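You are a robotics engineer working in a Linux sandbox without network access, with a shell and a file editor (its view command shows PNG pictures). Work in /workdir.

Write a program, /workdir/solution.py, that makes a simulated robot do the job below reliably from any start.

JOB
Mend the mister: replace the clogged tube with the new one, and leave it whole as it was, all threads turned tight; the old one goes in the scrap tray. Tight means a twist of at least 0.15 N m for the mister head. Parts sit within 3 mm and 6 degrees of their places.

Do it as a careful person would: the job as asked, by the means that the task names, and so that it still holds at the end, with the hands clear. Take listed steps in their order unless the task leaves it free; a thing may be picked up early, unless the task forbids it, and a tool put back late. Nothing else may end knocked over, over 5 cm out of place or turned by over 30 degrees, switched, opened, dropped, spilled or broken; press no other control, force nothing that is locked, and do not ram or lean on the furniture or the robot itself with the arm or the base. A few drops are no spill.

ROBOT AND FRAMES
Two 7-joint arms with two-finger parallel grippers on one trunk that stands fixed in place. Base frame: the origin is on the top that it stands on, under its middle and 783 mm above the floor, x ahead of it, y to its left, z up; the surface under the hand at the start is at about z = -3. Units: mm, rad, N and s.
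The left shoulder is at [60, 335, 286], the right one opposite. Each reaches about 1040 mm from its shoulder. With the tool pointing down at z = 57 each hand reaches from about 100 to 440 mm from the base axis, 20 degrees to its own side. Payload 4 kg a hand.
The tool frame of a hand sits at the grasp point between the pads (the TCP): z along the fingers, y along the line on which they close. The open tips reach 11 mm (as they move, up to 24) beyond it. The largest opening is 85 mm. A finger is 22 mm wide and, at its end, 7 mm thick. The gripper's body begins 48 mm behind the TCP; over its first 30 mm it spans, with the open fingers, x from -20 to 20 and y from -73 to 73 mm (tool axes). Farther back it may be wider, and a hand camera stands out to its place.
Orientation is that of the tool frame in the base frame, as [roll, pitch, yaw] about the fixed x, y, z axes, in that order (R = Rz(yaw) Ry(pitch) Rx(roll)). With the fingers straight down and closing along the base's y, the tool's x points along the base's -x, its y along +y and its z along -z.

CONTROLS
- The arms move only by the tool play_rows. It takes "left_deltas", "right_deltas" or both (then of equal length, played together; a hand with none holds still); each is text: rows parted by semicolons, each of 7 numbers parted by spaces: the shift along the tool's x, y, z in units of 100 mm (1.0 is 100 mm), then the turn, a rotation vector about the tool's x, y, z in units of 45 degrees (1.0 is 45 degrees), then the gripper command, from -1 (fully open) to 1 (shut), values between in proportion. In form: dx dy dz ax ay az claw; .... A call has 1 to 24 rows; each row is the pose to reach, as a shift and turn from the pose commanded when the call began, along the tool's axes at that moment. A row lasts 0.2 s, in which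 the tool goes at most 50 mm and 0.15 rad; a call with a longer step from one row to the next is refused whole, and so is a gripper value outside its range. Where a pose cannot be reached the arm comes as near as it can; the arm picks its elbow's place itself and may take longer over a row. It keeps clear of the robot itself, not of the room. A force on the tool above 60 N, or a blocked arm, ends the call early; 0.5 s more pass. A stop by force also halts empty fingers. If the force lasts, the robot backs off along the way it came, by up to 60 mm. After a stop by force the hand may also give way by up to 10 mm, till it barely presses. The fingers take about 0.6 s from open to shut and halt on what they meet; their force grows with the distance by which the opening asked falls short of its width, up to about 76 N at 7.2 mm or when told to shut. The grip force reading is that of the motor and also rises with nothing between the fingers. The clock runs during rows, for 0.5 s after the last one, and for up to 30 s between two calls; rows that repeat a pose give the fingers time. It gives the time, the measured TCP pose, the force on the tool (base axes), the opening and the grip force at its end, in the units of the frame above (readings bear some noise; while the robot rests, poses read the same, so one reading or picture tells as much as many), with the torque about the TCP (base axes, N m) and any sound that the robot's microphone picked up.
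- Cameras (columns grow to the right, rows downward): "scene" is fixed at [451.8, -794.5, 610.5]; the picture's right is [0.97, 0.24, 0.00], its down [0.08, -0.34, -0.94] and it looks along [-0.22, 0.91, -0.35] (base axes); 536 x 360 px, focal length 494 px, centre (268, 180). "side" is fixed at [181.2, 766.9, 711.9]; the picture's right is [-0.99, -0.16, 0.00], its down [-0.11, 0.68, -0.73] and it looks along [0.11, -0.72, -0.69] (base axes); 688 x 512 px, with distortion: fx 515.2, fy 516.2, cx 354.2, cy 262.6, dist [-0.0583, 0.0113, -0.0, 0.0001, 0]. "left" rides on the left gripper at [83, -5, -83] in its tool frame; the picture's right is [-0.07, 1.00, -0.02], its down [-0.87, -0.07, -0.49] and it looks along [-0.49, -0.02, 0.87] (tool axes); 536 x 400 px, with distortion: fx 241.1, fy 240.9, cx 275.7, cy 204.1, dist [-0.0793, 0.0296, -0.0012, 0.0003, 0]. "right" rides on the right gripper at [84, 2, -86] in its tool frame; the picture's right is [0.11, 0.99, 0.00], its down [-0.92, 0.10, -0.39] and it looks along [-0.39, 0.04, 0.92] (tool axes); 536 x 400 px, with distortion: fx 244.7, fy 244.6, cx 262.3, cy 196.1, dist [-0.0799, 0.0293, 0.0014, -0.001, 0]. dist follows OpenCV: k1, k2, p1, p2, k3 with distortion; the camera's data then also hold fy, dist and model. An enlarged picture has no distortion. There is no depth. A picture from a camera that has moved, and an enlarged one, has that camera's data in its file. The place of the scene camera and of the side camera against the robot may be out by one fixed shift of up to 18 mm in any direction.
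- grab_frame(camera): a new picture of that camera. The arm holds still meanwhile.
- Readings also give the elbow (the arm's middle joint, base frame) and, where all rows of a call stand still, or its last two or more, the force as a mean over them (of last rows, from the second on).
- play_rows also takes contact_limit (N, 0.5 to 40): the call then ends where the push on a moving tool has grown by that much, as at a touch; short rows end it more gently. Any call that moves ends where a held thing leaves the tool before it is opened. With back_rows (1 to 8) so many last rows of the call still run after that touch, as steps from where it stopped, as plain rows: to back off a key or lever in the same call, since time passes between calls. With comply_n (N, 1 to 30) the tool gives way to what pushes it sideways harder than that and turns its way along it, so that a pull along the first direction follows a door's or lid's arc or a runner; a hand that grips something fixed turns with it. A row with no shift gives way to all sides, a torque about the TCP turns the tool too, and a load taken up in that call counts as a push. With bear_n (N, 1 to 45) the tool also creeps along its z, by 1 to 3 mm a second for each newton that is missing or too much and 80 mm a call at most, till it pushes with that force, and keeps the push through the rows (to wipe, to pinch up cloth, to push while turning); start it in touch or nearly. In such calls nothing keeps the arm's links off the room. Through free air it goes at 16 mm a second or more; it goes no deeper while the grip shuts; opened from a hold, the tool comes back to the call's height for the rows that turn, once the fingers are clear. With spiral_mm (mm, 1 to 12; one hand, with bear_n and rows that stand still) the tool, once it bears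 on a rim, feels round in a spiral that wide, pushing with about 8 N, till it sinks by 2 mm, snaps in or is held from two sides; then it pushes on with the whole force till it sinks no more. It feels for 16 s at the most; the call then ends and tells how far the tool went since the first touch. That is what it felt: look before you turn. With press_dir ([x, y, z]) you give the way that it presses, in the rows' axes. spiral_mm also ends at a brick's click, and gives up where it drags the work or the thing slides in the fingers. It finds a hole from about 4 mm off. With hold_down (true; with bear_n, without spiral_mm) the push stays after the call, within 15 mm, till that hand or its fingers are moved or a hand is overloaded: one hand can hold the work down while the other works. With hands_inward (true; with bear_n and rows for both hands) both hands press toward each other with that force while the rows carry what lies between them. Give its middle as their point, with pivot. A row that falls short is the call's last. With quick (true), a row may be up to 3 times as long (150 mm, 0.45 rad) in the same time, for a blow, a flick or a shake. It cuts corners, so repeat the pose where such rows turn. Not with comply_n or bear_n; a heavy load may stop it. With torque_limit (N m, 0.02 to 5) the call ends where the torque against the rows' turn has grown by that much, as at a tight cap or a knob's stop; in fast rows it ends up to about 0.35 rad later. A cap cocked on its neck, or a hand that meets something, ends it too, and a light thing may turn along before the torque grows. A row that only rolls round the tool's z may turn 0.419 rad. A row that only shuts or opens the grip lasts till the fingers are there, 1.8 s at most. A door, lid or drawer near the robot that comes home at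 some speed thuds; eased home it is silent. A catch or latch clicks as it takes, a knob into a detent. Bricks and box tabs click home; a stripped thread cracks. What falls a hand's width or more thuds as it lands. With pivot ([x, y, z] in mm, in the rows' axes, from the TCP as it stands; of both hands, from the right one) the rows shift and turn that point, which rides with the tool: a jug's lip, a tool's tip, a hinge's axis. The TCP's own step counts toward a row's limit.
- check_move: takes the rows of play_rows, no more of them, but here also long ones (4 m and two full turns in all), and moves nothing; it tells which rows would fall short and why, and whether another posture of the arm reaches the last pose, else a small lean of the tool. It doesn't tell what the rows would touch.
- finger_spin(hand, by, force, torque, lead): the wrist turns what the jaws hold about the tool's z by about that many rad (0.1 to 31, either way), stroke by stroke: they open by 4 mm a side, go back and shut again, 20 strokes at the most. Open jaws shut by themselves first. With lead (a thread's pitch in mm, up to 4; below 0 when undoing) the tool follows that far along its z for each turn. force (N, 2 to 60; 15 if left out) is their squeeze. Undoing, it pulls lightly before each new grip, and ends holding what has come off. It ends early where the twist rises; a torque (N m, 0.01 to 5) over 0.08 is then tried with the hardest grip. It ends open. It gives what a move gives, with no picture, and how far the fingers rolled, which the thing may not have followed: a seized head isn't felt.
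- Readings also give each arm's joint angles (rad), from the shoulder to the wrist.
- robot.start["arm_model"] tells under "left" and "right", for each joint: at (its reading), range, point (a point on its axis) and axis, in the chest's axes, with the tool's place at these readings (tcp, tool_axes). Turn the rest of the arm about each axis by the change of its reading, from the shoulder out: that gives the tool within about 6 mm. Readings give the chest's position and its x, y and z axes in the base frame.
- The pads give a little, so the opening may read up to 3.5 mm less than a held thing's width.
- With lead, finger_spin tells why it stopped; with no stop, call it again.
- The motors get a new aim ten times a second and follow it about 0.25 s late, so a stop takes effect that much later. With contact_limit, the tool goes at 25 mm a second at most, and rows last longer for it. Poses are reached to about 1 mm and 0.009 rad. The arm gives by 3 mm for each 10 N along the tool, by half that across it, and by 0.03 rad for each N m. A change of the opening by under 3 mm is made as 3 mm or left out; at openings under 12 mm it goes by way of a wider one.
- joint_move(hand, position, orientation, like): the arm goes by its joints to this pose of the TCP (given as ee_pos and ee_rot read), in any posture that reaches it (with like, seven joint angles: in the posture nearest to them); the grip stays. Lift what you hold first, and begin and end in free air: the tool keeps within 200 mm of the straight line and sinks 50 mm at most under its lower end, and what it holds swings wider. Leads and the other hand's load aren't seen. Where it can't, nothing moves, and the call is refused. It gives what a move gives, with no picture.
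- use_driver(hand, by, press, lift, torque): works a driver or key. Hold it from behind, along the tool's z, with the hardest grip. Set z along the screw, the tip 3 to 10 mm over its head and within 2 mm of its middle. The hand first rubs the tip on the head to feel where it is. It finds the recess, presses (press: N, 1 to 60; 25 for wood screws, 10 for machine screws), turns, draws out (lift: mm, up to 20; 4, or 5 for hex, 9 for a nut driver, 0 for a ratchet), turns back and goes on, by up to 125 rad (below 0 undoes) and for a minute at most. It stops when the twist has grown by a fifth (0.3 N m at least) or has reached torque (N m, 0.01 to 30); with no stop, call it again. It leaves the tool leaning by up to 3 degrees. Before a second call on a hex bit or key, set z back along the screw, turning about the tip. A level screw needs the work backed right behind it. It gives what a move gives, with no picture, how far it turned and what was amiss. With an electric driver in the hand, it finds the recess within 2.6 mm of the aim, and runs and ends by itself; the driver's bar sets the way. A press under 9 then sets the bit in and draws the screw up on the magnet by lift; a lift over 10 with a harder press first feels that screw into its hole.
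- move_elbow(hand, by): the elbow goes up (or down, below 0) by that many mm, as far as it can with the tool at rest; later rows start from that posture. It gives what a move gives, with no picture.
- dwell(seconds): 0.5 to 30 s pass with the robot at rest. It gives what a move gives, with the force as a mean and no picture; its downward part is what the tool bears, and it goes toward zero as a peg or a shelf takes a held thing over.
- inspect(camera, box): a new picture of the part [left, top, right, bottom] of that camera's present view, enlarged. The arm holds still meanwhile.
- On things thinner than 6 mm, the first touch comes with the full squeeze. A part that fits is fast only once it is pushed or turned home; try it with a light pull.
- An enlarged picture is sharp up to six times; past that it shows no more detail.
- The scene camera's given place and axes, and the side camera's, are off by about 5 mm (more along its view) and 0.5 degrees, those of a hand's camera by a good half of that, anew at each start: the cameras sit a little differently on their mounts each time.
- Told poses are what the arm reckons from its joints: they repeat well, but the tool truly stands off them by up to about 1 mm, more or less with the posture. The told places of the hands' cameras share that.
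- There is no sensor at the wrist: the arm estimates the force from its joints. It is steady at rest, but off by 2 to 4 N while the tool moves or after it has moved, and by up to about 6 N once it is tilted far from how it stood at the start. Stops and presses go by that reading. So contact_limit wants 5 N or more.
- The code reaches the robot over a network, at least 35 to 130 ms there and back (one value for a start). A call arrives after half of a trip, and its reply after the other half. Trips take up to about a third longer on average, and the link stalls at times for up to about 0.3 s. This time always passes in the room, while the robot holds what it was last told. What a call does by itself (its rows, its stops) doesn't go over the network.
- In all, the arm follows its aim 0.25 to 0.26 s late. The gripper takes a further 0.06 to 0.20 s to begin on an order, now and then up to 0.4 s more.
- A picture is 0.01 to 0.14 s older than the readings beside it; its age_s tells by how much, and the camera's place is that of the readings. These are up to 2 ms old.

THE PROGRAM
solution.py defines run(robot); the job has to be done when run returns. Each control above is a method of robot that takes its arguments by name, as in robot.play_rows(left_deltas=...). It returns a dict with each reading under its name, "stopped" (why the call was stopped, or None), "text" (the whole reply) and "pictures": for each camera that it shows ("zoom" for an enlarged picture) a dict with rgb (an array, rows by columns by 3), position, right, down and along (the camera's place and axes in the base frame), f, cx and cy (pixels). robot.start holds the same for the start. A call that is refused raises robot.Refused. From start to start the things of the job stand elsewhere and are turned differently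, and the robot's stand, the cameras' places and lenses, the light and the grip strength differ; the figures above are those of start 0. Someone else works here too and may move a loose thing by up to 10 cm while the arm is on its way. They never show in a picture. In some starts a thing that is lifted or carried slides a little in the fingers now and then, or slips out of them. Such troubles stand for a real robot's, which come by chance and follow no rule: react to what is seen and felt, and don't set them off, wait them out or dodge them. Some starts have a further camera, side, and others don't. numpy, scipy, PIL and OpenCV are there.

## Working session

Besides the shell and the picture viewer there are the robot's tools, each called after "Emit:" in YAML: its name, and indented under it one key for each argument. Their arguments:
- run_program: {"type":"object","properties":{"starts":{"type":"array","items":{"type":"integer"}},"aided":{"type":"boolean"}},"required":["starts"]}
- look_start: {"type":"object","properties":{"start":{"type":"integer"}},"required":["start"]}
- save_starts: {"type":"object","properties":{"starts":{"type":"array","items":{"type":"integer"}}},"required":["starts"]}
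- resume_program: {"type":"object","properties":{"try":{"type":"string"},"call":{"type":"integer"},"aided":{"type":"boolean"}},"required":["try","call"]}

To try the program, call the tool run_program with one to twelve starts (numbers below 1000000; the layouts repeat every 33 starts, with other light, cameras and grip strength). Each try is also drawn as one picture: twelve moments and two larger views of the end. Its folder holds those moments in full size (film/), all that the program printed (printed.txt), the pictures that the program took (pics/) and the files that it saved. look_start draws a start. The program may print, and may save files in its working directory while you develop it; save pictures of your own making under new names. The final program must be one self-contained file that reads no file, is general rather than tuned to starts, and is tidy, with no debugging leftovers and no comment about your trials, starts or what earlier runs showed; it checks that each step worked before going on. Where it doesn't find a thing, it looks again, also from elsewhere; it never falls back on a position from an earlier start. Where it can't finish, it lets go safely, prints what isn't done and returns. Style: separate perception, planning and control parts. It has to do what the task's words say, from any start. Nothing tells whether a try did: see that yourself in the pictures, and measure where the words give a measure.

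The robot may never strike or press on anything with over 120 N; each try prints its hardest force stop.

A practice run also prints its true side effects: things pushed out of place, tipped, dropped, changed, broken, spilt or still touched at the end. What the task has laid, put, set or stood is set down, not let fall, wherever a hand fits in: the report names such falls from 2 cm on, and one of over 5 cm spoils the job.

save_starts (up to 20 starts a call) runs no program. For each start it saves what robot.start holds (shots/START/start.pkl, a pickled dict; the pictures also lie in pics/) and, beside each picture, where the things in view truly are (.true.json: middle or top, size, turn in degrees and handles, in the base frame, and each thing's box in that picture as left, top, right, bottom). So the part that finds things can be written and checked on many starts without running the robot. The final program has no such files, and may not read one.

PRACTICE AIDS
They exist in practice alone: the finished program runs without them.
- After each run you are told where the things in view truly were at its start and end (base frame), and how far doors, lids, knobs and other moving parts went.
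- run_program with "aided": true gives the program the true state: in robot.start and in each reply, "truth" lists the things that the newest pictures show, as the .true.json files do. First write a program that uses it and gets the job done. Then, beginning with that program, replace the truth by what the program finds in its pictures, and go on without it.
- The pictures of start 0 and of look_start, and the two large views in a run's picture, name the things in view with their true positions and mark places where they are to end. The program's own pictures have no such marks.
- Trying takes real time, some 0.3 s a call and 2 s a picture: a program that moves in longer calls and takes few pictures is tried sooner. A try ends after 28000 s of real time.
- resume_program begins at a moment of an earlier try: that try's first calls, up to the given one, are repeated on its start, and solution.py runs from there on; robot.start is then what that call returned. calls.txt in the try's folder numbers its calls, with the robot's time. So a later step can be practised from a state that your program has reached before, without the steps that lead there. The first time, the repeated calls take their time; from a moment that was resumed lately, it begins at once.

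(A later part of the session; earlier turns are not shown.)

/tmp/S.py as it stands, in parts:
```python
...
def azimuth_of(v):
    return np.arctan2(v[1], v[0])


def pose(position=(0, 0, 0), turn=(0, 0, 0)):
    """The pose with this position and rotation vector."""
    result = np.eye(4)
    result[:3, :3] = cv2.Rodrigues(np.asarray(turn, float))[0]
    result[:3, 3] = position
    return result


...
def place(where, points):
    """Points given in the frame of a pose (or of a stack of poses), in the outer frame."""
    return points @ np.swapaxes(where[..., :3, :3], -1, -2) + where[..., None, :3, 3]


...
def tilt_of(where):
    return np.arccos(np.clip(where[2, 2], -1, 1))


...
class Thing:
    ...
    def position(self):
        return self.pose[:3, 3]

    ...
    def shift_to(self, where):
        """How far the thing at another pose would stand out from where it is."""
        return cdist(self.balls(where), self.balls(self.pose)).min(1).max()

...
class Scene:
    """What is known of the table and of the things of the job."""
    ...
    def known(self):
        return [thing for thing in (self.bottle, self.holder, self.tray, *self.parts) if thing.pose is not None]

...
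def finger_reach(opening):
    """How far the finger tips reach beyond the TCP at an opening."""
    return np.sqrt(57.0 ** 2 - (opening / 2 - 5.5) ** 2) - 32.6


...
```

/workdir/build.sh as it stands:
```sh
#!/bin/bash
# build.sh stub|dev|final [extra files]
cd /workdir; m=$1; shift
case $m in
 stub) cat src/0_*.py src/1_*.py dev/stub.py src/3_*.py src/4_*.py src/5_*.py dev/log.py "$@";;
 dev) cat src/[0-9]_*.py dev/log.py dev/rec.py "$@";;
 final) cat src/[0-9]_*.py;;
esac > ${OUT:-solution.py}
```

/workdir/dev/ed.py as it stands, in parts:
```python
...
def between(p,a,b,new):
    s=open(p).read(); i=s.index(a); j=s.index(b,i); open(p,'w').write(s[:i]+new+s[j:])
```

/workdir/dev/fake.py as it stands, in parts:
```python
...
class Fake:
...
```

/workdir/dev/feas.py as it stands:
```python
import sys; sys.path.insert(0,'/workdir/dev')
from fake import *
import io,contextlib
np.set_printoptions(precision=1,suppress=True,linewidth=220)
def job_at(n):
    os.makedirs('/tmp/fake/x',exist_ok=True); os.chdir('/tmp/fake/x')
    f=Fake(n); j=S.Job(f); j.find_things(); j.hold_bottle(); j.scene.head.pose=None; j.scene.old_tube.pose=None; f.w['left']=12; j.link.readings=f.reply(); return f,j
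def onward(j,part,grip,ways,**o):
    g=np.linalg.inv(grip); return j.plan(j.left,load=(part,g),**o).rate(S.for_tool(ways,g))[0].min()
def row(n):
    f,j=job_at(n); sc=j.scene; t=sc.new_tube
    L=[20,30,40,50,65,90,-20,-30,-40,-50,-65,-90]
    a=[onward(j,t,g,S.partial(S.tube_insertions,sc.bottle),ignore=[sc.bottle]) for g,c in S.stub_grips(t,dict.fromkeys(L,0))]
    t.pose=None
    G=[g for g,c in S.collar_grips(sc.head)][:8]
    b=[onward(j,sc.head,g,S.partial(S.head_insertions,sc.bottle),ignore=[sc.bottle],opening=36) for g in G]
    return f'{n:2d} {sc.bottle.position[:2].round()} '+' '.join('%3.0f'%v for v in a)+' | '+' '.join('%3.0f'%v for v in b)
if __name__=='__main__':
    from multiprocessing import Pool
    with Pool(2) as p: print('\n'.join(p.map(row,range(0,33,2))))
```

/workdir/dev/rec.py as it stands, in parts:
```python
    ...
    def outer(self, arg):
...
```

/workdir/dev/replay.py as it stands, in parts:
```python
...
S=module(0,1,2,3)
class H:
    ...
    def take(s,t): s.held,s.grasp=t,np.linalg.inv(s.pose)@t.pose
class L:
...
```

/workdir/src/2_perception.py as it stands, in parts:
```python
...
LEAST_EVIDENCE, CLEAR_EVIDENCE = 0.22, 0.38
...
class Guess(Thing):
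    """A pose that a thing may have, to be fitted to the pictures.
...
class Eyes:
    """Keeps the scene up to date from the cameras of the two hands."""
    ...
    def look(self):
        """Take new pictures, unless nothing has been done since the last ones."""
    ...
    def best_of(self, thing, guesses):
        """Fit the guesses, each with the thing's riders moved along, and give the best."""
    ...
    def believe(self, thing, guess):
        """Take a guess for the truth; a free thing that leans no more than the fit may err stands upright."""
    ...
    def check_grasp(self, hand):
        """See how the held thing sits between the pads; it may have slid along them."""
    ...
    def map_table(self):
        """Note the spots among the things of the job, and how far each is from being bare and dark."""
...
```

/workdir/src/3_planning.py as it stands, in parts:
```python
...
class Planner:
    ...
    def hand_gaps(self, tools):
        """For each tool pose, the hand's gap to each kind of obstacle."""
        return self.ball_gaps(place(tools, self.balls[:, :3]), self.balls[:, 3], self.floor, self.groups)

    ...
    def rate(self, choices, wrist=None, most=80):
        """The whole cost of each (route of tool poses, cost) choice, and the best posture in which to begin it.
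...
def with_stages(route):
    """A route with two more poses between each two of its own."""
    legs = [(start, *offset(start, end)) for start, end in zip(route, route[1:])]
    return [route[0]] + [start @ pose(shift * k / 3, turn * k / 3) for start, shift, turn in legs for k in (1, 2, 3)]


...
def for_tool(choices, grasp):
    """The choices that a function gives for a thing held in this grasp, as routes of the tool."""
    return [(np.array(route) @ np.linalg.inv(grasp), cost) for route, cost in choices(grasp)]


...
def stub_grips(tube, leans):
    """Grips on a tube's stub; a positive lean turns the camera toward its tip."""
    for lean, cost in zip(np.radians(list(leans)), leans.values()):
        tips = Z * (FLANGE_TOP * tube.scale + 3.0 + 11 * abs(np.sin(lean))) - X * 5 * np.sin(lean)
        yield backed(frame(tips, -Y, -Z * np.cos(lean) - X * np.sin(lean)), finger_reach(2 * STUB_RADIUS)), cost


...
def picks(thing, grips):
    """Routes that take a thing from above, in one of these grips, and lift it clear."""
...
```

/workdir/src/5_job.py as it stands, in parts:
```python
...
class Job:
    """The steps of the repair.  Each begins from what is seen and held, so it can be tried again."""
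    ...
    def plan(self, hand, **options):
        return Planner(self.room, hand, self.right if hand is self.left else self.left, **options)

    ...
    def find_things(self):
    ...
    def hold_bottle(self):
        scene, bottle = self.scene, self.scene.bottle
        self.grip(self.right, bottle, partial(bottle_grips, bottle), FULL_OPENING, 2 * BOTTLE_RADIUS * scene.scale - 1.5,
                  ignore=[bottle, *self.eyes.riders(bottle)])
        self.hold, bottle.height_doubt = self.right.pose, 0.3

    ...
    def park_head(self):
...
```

View /tmp/v.png

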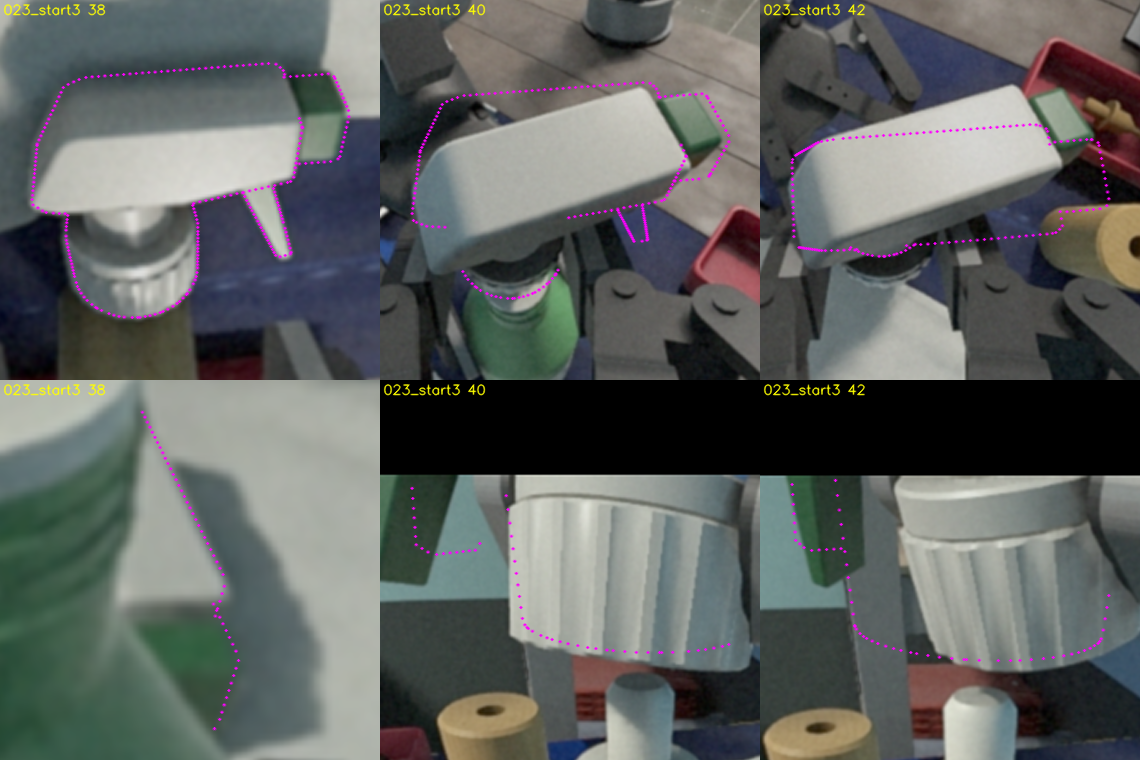

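```bash
cd /workdir; cat dev/replay.py; cat dev/ed.py; grep -h " check " runs/01[678]_*/see.txt | awk '{for(i=1;i<=NF;i++) if($i ~ /\*[15]$/){split($(i+1),a,"/"); if(a[1]>m) m=a[1]}; print $4, m; m=0}' | sort -k2 -n | head -12
```

```text
"""Replays recorded looks through the real Eyes and reports errors against the truth."""
import sys; sys.path.insert(0,'/workdir/dev')
from pv import *
import time
S=module(0,1,2,3)
class H:
    def __init__(s,side,link): s.side,s.link,s.held,s.grasp=side,link,None,None
    pose=property(lambda s:tool(s.link.d,s.side)); width=property(lambda s:s.link.d['readings'][s.side+'_grip_width'])
    @property
    def balls(s):
        b=np.vstack([S.gripper_balls(s.width),S.finger_balls(s.width)]); b[:,:3]=S.place(s.pose,b[:,:3]); return b
    def take(s,t): s.held,s.grasp=t,np.linalg.inv(s.pose)@t.pose
class L:
    readings=property(lambda s:s.d['readings'])
    def call(s,c,camera): return dict(pictures=s.d['pics'])
def one(run):
    link=L(); sc=S.Scene(); l,r=H('left',link),H('right',link); eyes=S.Eyes(link,sc,l,r); s=true_scale(run); out=[]
    by={t.name:t for t in(sc.bottle,sc.head,sc.holder,sc.tray,*sc.tubes)}; rng=np.random.default_rng(0)
    def err(tag,th,ok=True):
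        d=link.d; name={'bottle':'mister bottle'}.get(th.name,th.name); t=d['truth'].get(name)
        if t is None or th.pose is None: return
        T=true_pose(S,d,name,s); h={sc.bottle:128,sc.old_tube:125,sc.new_tube:125}.get(th,0)
        if t['tilt']>1 and h==125: h=69.5
        if t['tilt']>1 and th is sc.head: h=30
        k=s if th is not sc.tray else 1
        e=S.place(th.pose,np.array([[0,0,h]])*th.scale)[0]-S.place(T,np.array([[0,0,h*k]]))[0]
        out.append((tag+' '+th.name,run,n,ok,*e,np.degrees(S.tilt_of(th.pose))-t['tilt']))
    n=1; link.d=look(run,1)
    m=S.Thing('mister',S.bottle_shape(True)); assert eyes.locate(m),run; sc.bottle.pose,sc.scale=m.pose,float(m.scale); assert eyes.locate(sc.head),run; eyes.measure_mister()
    out.append(('scale table',run,1,True,100*(sc.scale/s-1),0,sc.table-link.d['truth']['mister bottle']['foot_top_z'][0],0))
    for th in(sc.holder,sc.new_tube,sc.tray): eyes.locate(th)
    for th in sc.known(): err('first',th)
    for n in range(2,min(count(run),int(os.environ.get('N',26)))+1):
        prev=link.d; d=link.d=look(run,n); th=by[d['thing']]
        if d['holding'] and not r.held: r.take(sc.bottle)
        if r.held: sc.bottle.pose=r.pose@r.grasp
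        l.held=by.get(d['held'])
        for p in sc.parts:
            B=d['belief'].get(p.name)
            if B is not None and p.pose is not None and (p is l.held or p.shift_to(B)>12): p.pose=S.shifted(B,rng.normal(0,1,3))
        if l.held: l.take(l.held)
        if th is l.held: eyes.check_grasp(l); err('held',th)
        else:
            first=th.pose is None; ok=eyes.locate(th)
            if first and ok and th is sc.old_tube: eyes.align_bottle(th)
            near=th.pose is not None and np.linalg.norm(l.pose[:2,3]-th.position[:2])<12
            err(('with '+d['held'][:3] if d['held'] else 'over' if near else 'off')+(' on' if th in sc.parts and th.pose is not None and sc.on_axis(th,sc.bottle) else ''),th,ok)
    return out
if __name__=='__main__':
    from multiprocessing import Pool
    import collections
    with Pool(2) as p: R=sum(p.map(one,eval(sys.argv[1]) if len(sys.argv)>1 else RUNS,1),[])
    pickle.dump(R,open('/tmp/replay.pkl','wb')); G=collections.defaultdict(list)
    for r in R: G[r[0]].append(r)
    for k,v in G.items():
        E=np.array([r[4:] for r in v]); w=np.linalg.norm(E[:,:3],axis=1).argmax()
        print(k.ljust(26),len(v),'miss',sum(not r[3] for r in v),'mean',E.mean(0),'sd',E.std(0),'worst',v[w][1:3],E[w])
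def edit(p,*pairs):
    s=open(p).read()
    for a,b in pairs:
        assert s.count(a)==1,(p,a,s.count(a))
        s=s.replace(a,b)
    open(p,'w').write(s)
def between(p,a,b,new):
    s=open(p).read(); i=s.index(a); j=s.index(b,i); open(p,'w').write(s[:i]+new+s[j:])
mister 0.36
mister 0.38
mister 0.38
clogged 0.39
mister 0.40
mister 0.43
mister 0.43
new 0.44
mister 0.45
mister 0.45
new 0.45
new 0.45
```

```bash
cd /workdir; python - <<'EOF'
import sys; sys.path.insert(0,'dev')
from ed import *
between('src/2_perception.py','    def check_grasp(self, hand):','    def map_table(self):','''    def check_grasp(self, hand):
        """See how the held thing sits between the pads; it may have slid along them, or even have turned askew."""
        self.look()
        thing, pads = hand.held, hand.pose @ pose(Z * (finger_reach(hand.width) - 8))

        def slipped(turns, doubt):
            poses = [pads @ pose(turn=turn) @ np.linalg.inv(pads) @ thing.pose for turn in turns]
            return self.best_of(thing, [Guess(thing, where, doubt, pads) for where in poses])

        steady = slipped([0 * Y], (2.5, 0.7, 2.5, 0.8, 1, 0.8, 0))
        swung = slipped(np.outer([0, -0.25, 0.25, -0.5, 0.5], Y), (4, 0.7, 4, 1.5, 6, 1.5, 0))
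        guess = swung if swung.evidence > steady.evidence + 0.05 * (thing.shift_to(steady.pose) < 3) else steady
        if guess.evidence < CLEAR_EVIDENCE:
            askew = slipped(product((0, -0.25, 0.25), repeat=3), (4, 2, 4, 6, 6, 6, 0))
            guess = askew if askew.evidence > max(CLEAR_EVIDENCE, guess.evidence + 0.08) else guess
        if guess.evidence > LEAST_EVIDENCE:
            self.believe(thing, guess)

''')
EOF
cat > dev/askew.py <<'EOF'
import sys; sys.path.insert(0,'/workdir/dev')
from replay import *
def test(run,n):
    link=L(); d=link.d=look(run,n); sc=S.Scene(); l,r=H('left',link),H('right',link); eyes=S.Eyes(link,sc,l,r)
    sc.scale=d['scale']; sc.tray.scale=d['tray']; sc.table=d['table']
    by={t.name:t for t in(sc.bottle,sc.head,sc.holder,sc.tray,*sc.tubes)}
    for t in by.values(): t.pose=d['belief'].get(t.name)
    eyes.calibrations={l:[d['cal'][0]],r:[d['cal'][1]]}
    th=by[d['held']]; l.take(th); b=eyes.best_of; ev=[]
    def bo(t,g): x=b(t,g); ev.append(round(float(x.evidence),2)); return x
    eyes.best_of=bo; t0=time.time(); eyes.check_grasp(l); t=d['truth'][th.name]
    c=S.place(th.pose,np.array([[14.75,0,30] if th is sc.head else [0,0,69.5]])*th.scale)[0]
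    print(run,n,th.name,ev,'err',c-t['centre'],'tilt',np.degrees(S.tilt_of(th.pose)).round(1),t['tilt'],round(time.time()-t0,1))
for a in eval(sys.argv[1]): test(*a)
EOF
python dev/askew.py "[('023_start3',n) for n in (40,42,44,46)]"
```

```text
023_start3 40 mister head [0.2, 0.28, 0.5] err [-0.2  0.4  1.1] tilt 13.3 13 2.7
023_start3 42 mister head [0.29, 0.3, 0.59] err [ 0.3 -0.   1.9] tilt 16.1 16 2.6
023_start3 44 mister head [0.29, 0.33, 0.6] err [-0.3 -0.   1. ] tilt 15.4 15 2.6
023_start3 46 mister head [0.3, 0.31, 0.6] err [-0.  -0.4  1.4] tilt 15.0 15 2.7
```

```bash
cd /workdir; N=14 python dev/fake.py "[(4,2)]" "[None]" | cut -c1-400; cat dev/why.py | head -40; tail -5 /tmp/fake/4_2/log.txt | cut -c1-200
```

```text
1 runs 1 with trouble 1 failed
4 2 FAIL {'b': [279.0, 337.0], 'h': [334.0, 535.0], 't': [206.0, 464.0]} t=168 cpu=5 swings=10 leans=[0, 0, 0, 0, 0] drop=-1  Trying: there is no room to grip the clogged tube.
t [0. 0. 0. 0.]; cpu [0. 0. 0. 0.]; swings [0. 0. 0. 0.]; drop [0. 0. 0. 0.]; 
from feas import *
K=['floor','rightC','leftC','far','other','mast']
def why(n,m,when='end',rescue=False):
    e=pickle.load(open(f'/tmp/fake/{n}_{m}/end.pkl','rb')); f,j=job_at(n); sc=j.scene
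    for t in sc.parts: t.pose=e['P'][t.name]
    part={'h':sc.head,'o':sc.old_tube,'n':sc.new_tube}[m[0]]
    if when=='fell': part.pose=e['fell']
    if rescue: j.stand_back()
    grips=list(S.rescue_grips(part) if rescue or part is sc.head else S.stub_grips(part,S.FITTING_LEANS if part is sc.new_tube else S.LAYING_LEANS))
    P=j.plan(j.left,opening=S.grip_sizes(part)[0],ignore=[part]); names=K+[t.name[-6:] for t in sc.known() if t is not part]
    print('==',n,m,when,'at',part.position.round(),'axis',part.pose[:3,2].round(2),'leftC',j.room.left_corner.round()); out=[]
    for g,c in grips:
        ch=list(S.picks(part,[(g,c)]))
        if not ch: continue
        R=np.array([S.with_stages(r) for r,_ in ch]); G=P.hand_gaps(R.reshape(-1,4,4)).reshape(len(R),-1,len(names)).min(1); k=G.min(1).argmax()
        out.append('%d:%s%.0f/%.0f'%(np.degrees(np.arccos(-g[2,2])),names[G[k].argmin()],G[k].min(),P.rate(ch)[0].min()))
    print('  ',' '.join(out))
if __name__=='__main__':
    for a in eval(sys.argv[1]): why(*a)
86 t 155.4 play_ move<clear_hands<stand_back<give_up [6] R [272.8, 266.3, 75.0] F 0 Mz 0 0 w 85.0 q [1.0, 1.2, 0.0, 2.1, 0.5, -1.5, 0.1]  ['']
87 t 160.2 joint move_joints<swing<travel<go [] R [300.0, -40.0, 298.0] F 0 Mz 0 0 w 85.0 q [0.0, 0.3, 0.0, 2.3, 1.9, -1.3, -0.6]  ['']
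88 t 161.0 play_ move<settle<go<stand_back [1] R [300.0, -40.0, 298.0] F 0 Mz 0 0 w 85.0 q [0.0, 0.3, -0.0, 2.3, 1.9, -1.3, -0.6]  ['']
89 t 167.1 joint move_joints<swing<travel<go [] L [290.0, 260.0, 328.0] F 0 Mz 0 0 w 32.0 q [0.3, -0.2, 0.0, 1.9, 0.0, 1.4, -0.3]  ['']
90 t 167.9 play_ move<settle<go<stand_back [1] L [290.0, 260.0, 328.0] F 0 Mz 0 0 w 32.0 q [0.3, -0.2, 0.0, 1.9, 0.0, 1.4, -0.3]  ['']
```

```bash
cd /workdir; cat dev/feas.py | head -30; cat > /tmp/w.py <<'EOF'
import sys; sys.path.insert(0,'/workdir/dev')
from feas import *
from functools import partial
K=['floor','rightC','leftC','far','other','mast']
import inspect
n,m=eval(sys.argv[1])
print(Fake(n).xy)
f=Fake(n,m); j=S.Job(f); os.chdir('/tmp'); sc=j.scene
j.find_things(); j.hold_bottle(); j.park_head()
print(f.xy, 'head',sc.head.position.round(), 'leftC',j.room.left_corner,'tray yaw',np.degrees(S.azimuth_of(sc.tray.pose[:3,0])))
part=sc.old_tube; lays=partial(S.tray_lays,sc.tray,part)
P=j.plan(j.left,opening=32,ignore=[part,sc.bottle])
for (g,c),lean in zip(S.stub_grips(part,S.LAYING_LEANS),S.LAYING_LEANS):
    ch=list(S.picks(part,[(g,c)]))
    if not ch: continue
    grasp=np.linalg.inv(g); Q=j.plan(j.left,load=(part,grasp),opening=24); L=S.for_tool(lays,grasp)
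    names=K+[t.name[-6:] for t in sc.known() if t is not part]
    R=np.array([S.with_stages(r) for r,_ in L]); G=Q.hand_gaps(R.reshape(-1,4,4)).reshape(len(R),-1,len(names)).min(1)
    out=[]
    for half in (slice(0,25),slice(25,50)):
        k=G[half].min(1).argmax(); out.append((names[G[half][k].argmin()],round(G[half][k].min(),1),round(Q.rate(L[half])[0].min(),1)))
    print(lean,'pick',round(P.rate(ch)[0].min(),1),'lay',out)
EOF
python /tmp/w.py "(4,2)" 2>&1 | sed 's/np.float64//g' | tail -20
```

```text
import sys; sys.path.insert(0,'/workdir/dev')
from fake import *
import io,contextlib
np.set_printoptions(precision=1,suppress=True,linewidth=220)
def job_at(n):
    os.makedirs('/tmp/fake/x',exist_ok=True); os.chdir('/tmp/fake/x')
    f=Fake(n); j=S.Job(f); j.find_things(); j.hold_bottle(); j.scene.head.pose=None; j.scene.old_tube.pose=None; f.w['left']=12; j.link.readings=f.reply(); return f,j
def onward(j,part,grip,ways,**o):
    g=np.linalg.inv(grip); return j.plan(j.left,load=(part,g),**o).rate(S.for_tool(ways,g))[0].min()
def row(n):
    f,j=job_at(n); sc=j.scene; t=sc.new_tube
    L=[20,30,40,50,65,90,-20,-30,-40,-50,-65,-90]
    a=[onward(j,t,g,S.partial(S.tube_insertions,sc.bottle),ignore=[sc.bottle]) for g,c in S.stub_grips(t,dict.fromkeys(L,0))]
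    t.pose=None
    G=[g for g,c in S.collar_grips(sc.head)][:8]
    b=[onward(j,sc.head,g,S.partial(S.head_insertions,sc.bottle),ignore=[sc.bottle],opening=36) for g in G]
    return f'{n:2d} {sc.bottle.position[:2].round()} '+' '.join('%3.0f'%v for v in a)+' | '+' '.join('%3.0f'%v for v in b)
if __name__=='__main__':
    from multiprocessing import Pool
    with Pool(2) as p: print('\n'.join(p.map(row,range(0,33,2))))
{'b': array([279., 337.]), 'h': array([334., 535.]), 't': array([239., 546.])}
{'b': array([279., 337.]), 'h': array([334., 535.]), 't': array([205.9, 463.7])} head [370. 397.  -7.] leftC [170. 610.] tray yaw -103.0
38 pick 0.7 lay [('bottle', (2.6), (inf)), ('leftC', (-57.7), (inf))]
50 pick 1.8 lay [('bottle', (2.6), (inf)), ('leftC', (-35.9), (inf))]
65 pick inf lay [('p tray', (10.5), (inf)), ('p tray', (10.5), (9.1))]
-38 pick 3.8 lay [('mast', (5.3), (inf)), ('leftC', (-73.5), (inf))]
-50 pick 5.1 lay [('bottle', (2.6), (inf)), ('leftC', (-46.6), (inf))]
-65 pick inf lay [('bottle', (8.9), (inf)), ('leftC', (-21.2), (inf))]
```

```bash
cd /workdir; grep -n "askew" src/2_perception.py | head -3; ./build.sh dev; python -c "import ast;ast.parse(open('solution.py').read())"; grep -c "_plan" solution.py; ls runs | tail -5
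```

```text
380:        """See how the held thing sits between the pads; it may have slid along them, or even have turned askew."""
392:            askew = slipped(product((0, -0.25, 0.25), repeat=3), (4, 2, 4, 6, 6, 6, 0))
393:            guess = askew if askew.evidence > max(CLEAR_EVIDENCE, guess.evidence + 0.08) else guess
0
022_start5
023_start1
023_start22
023_start3
023_start7
```

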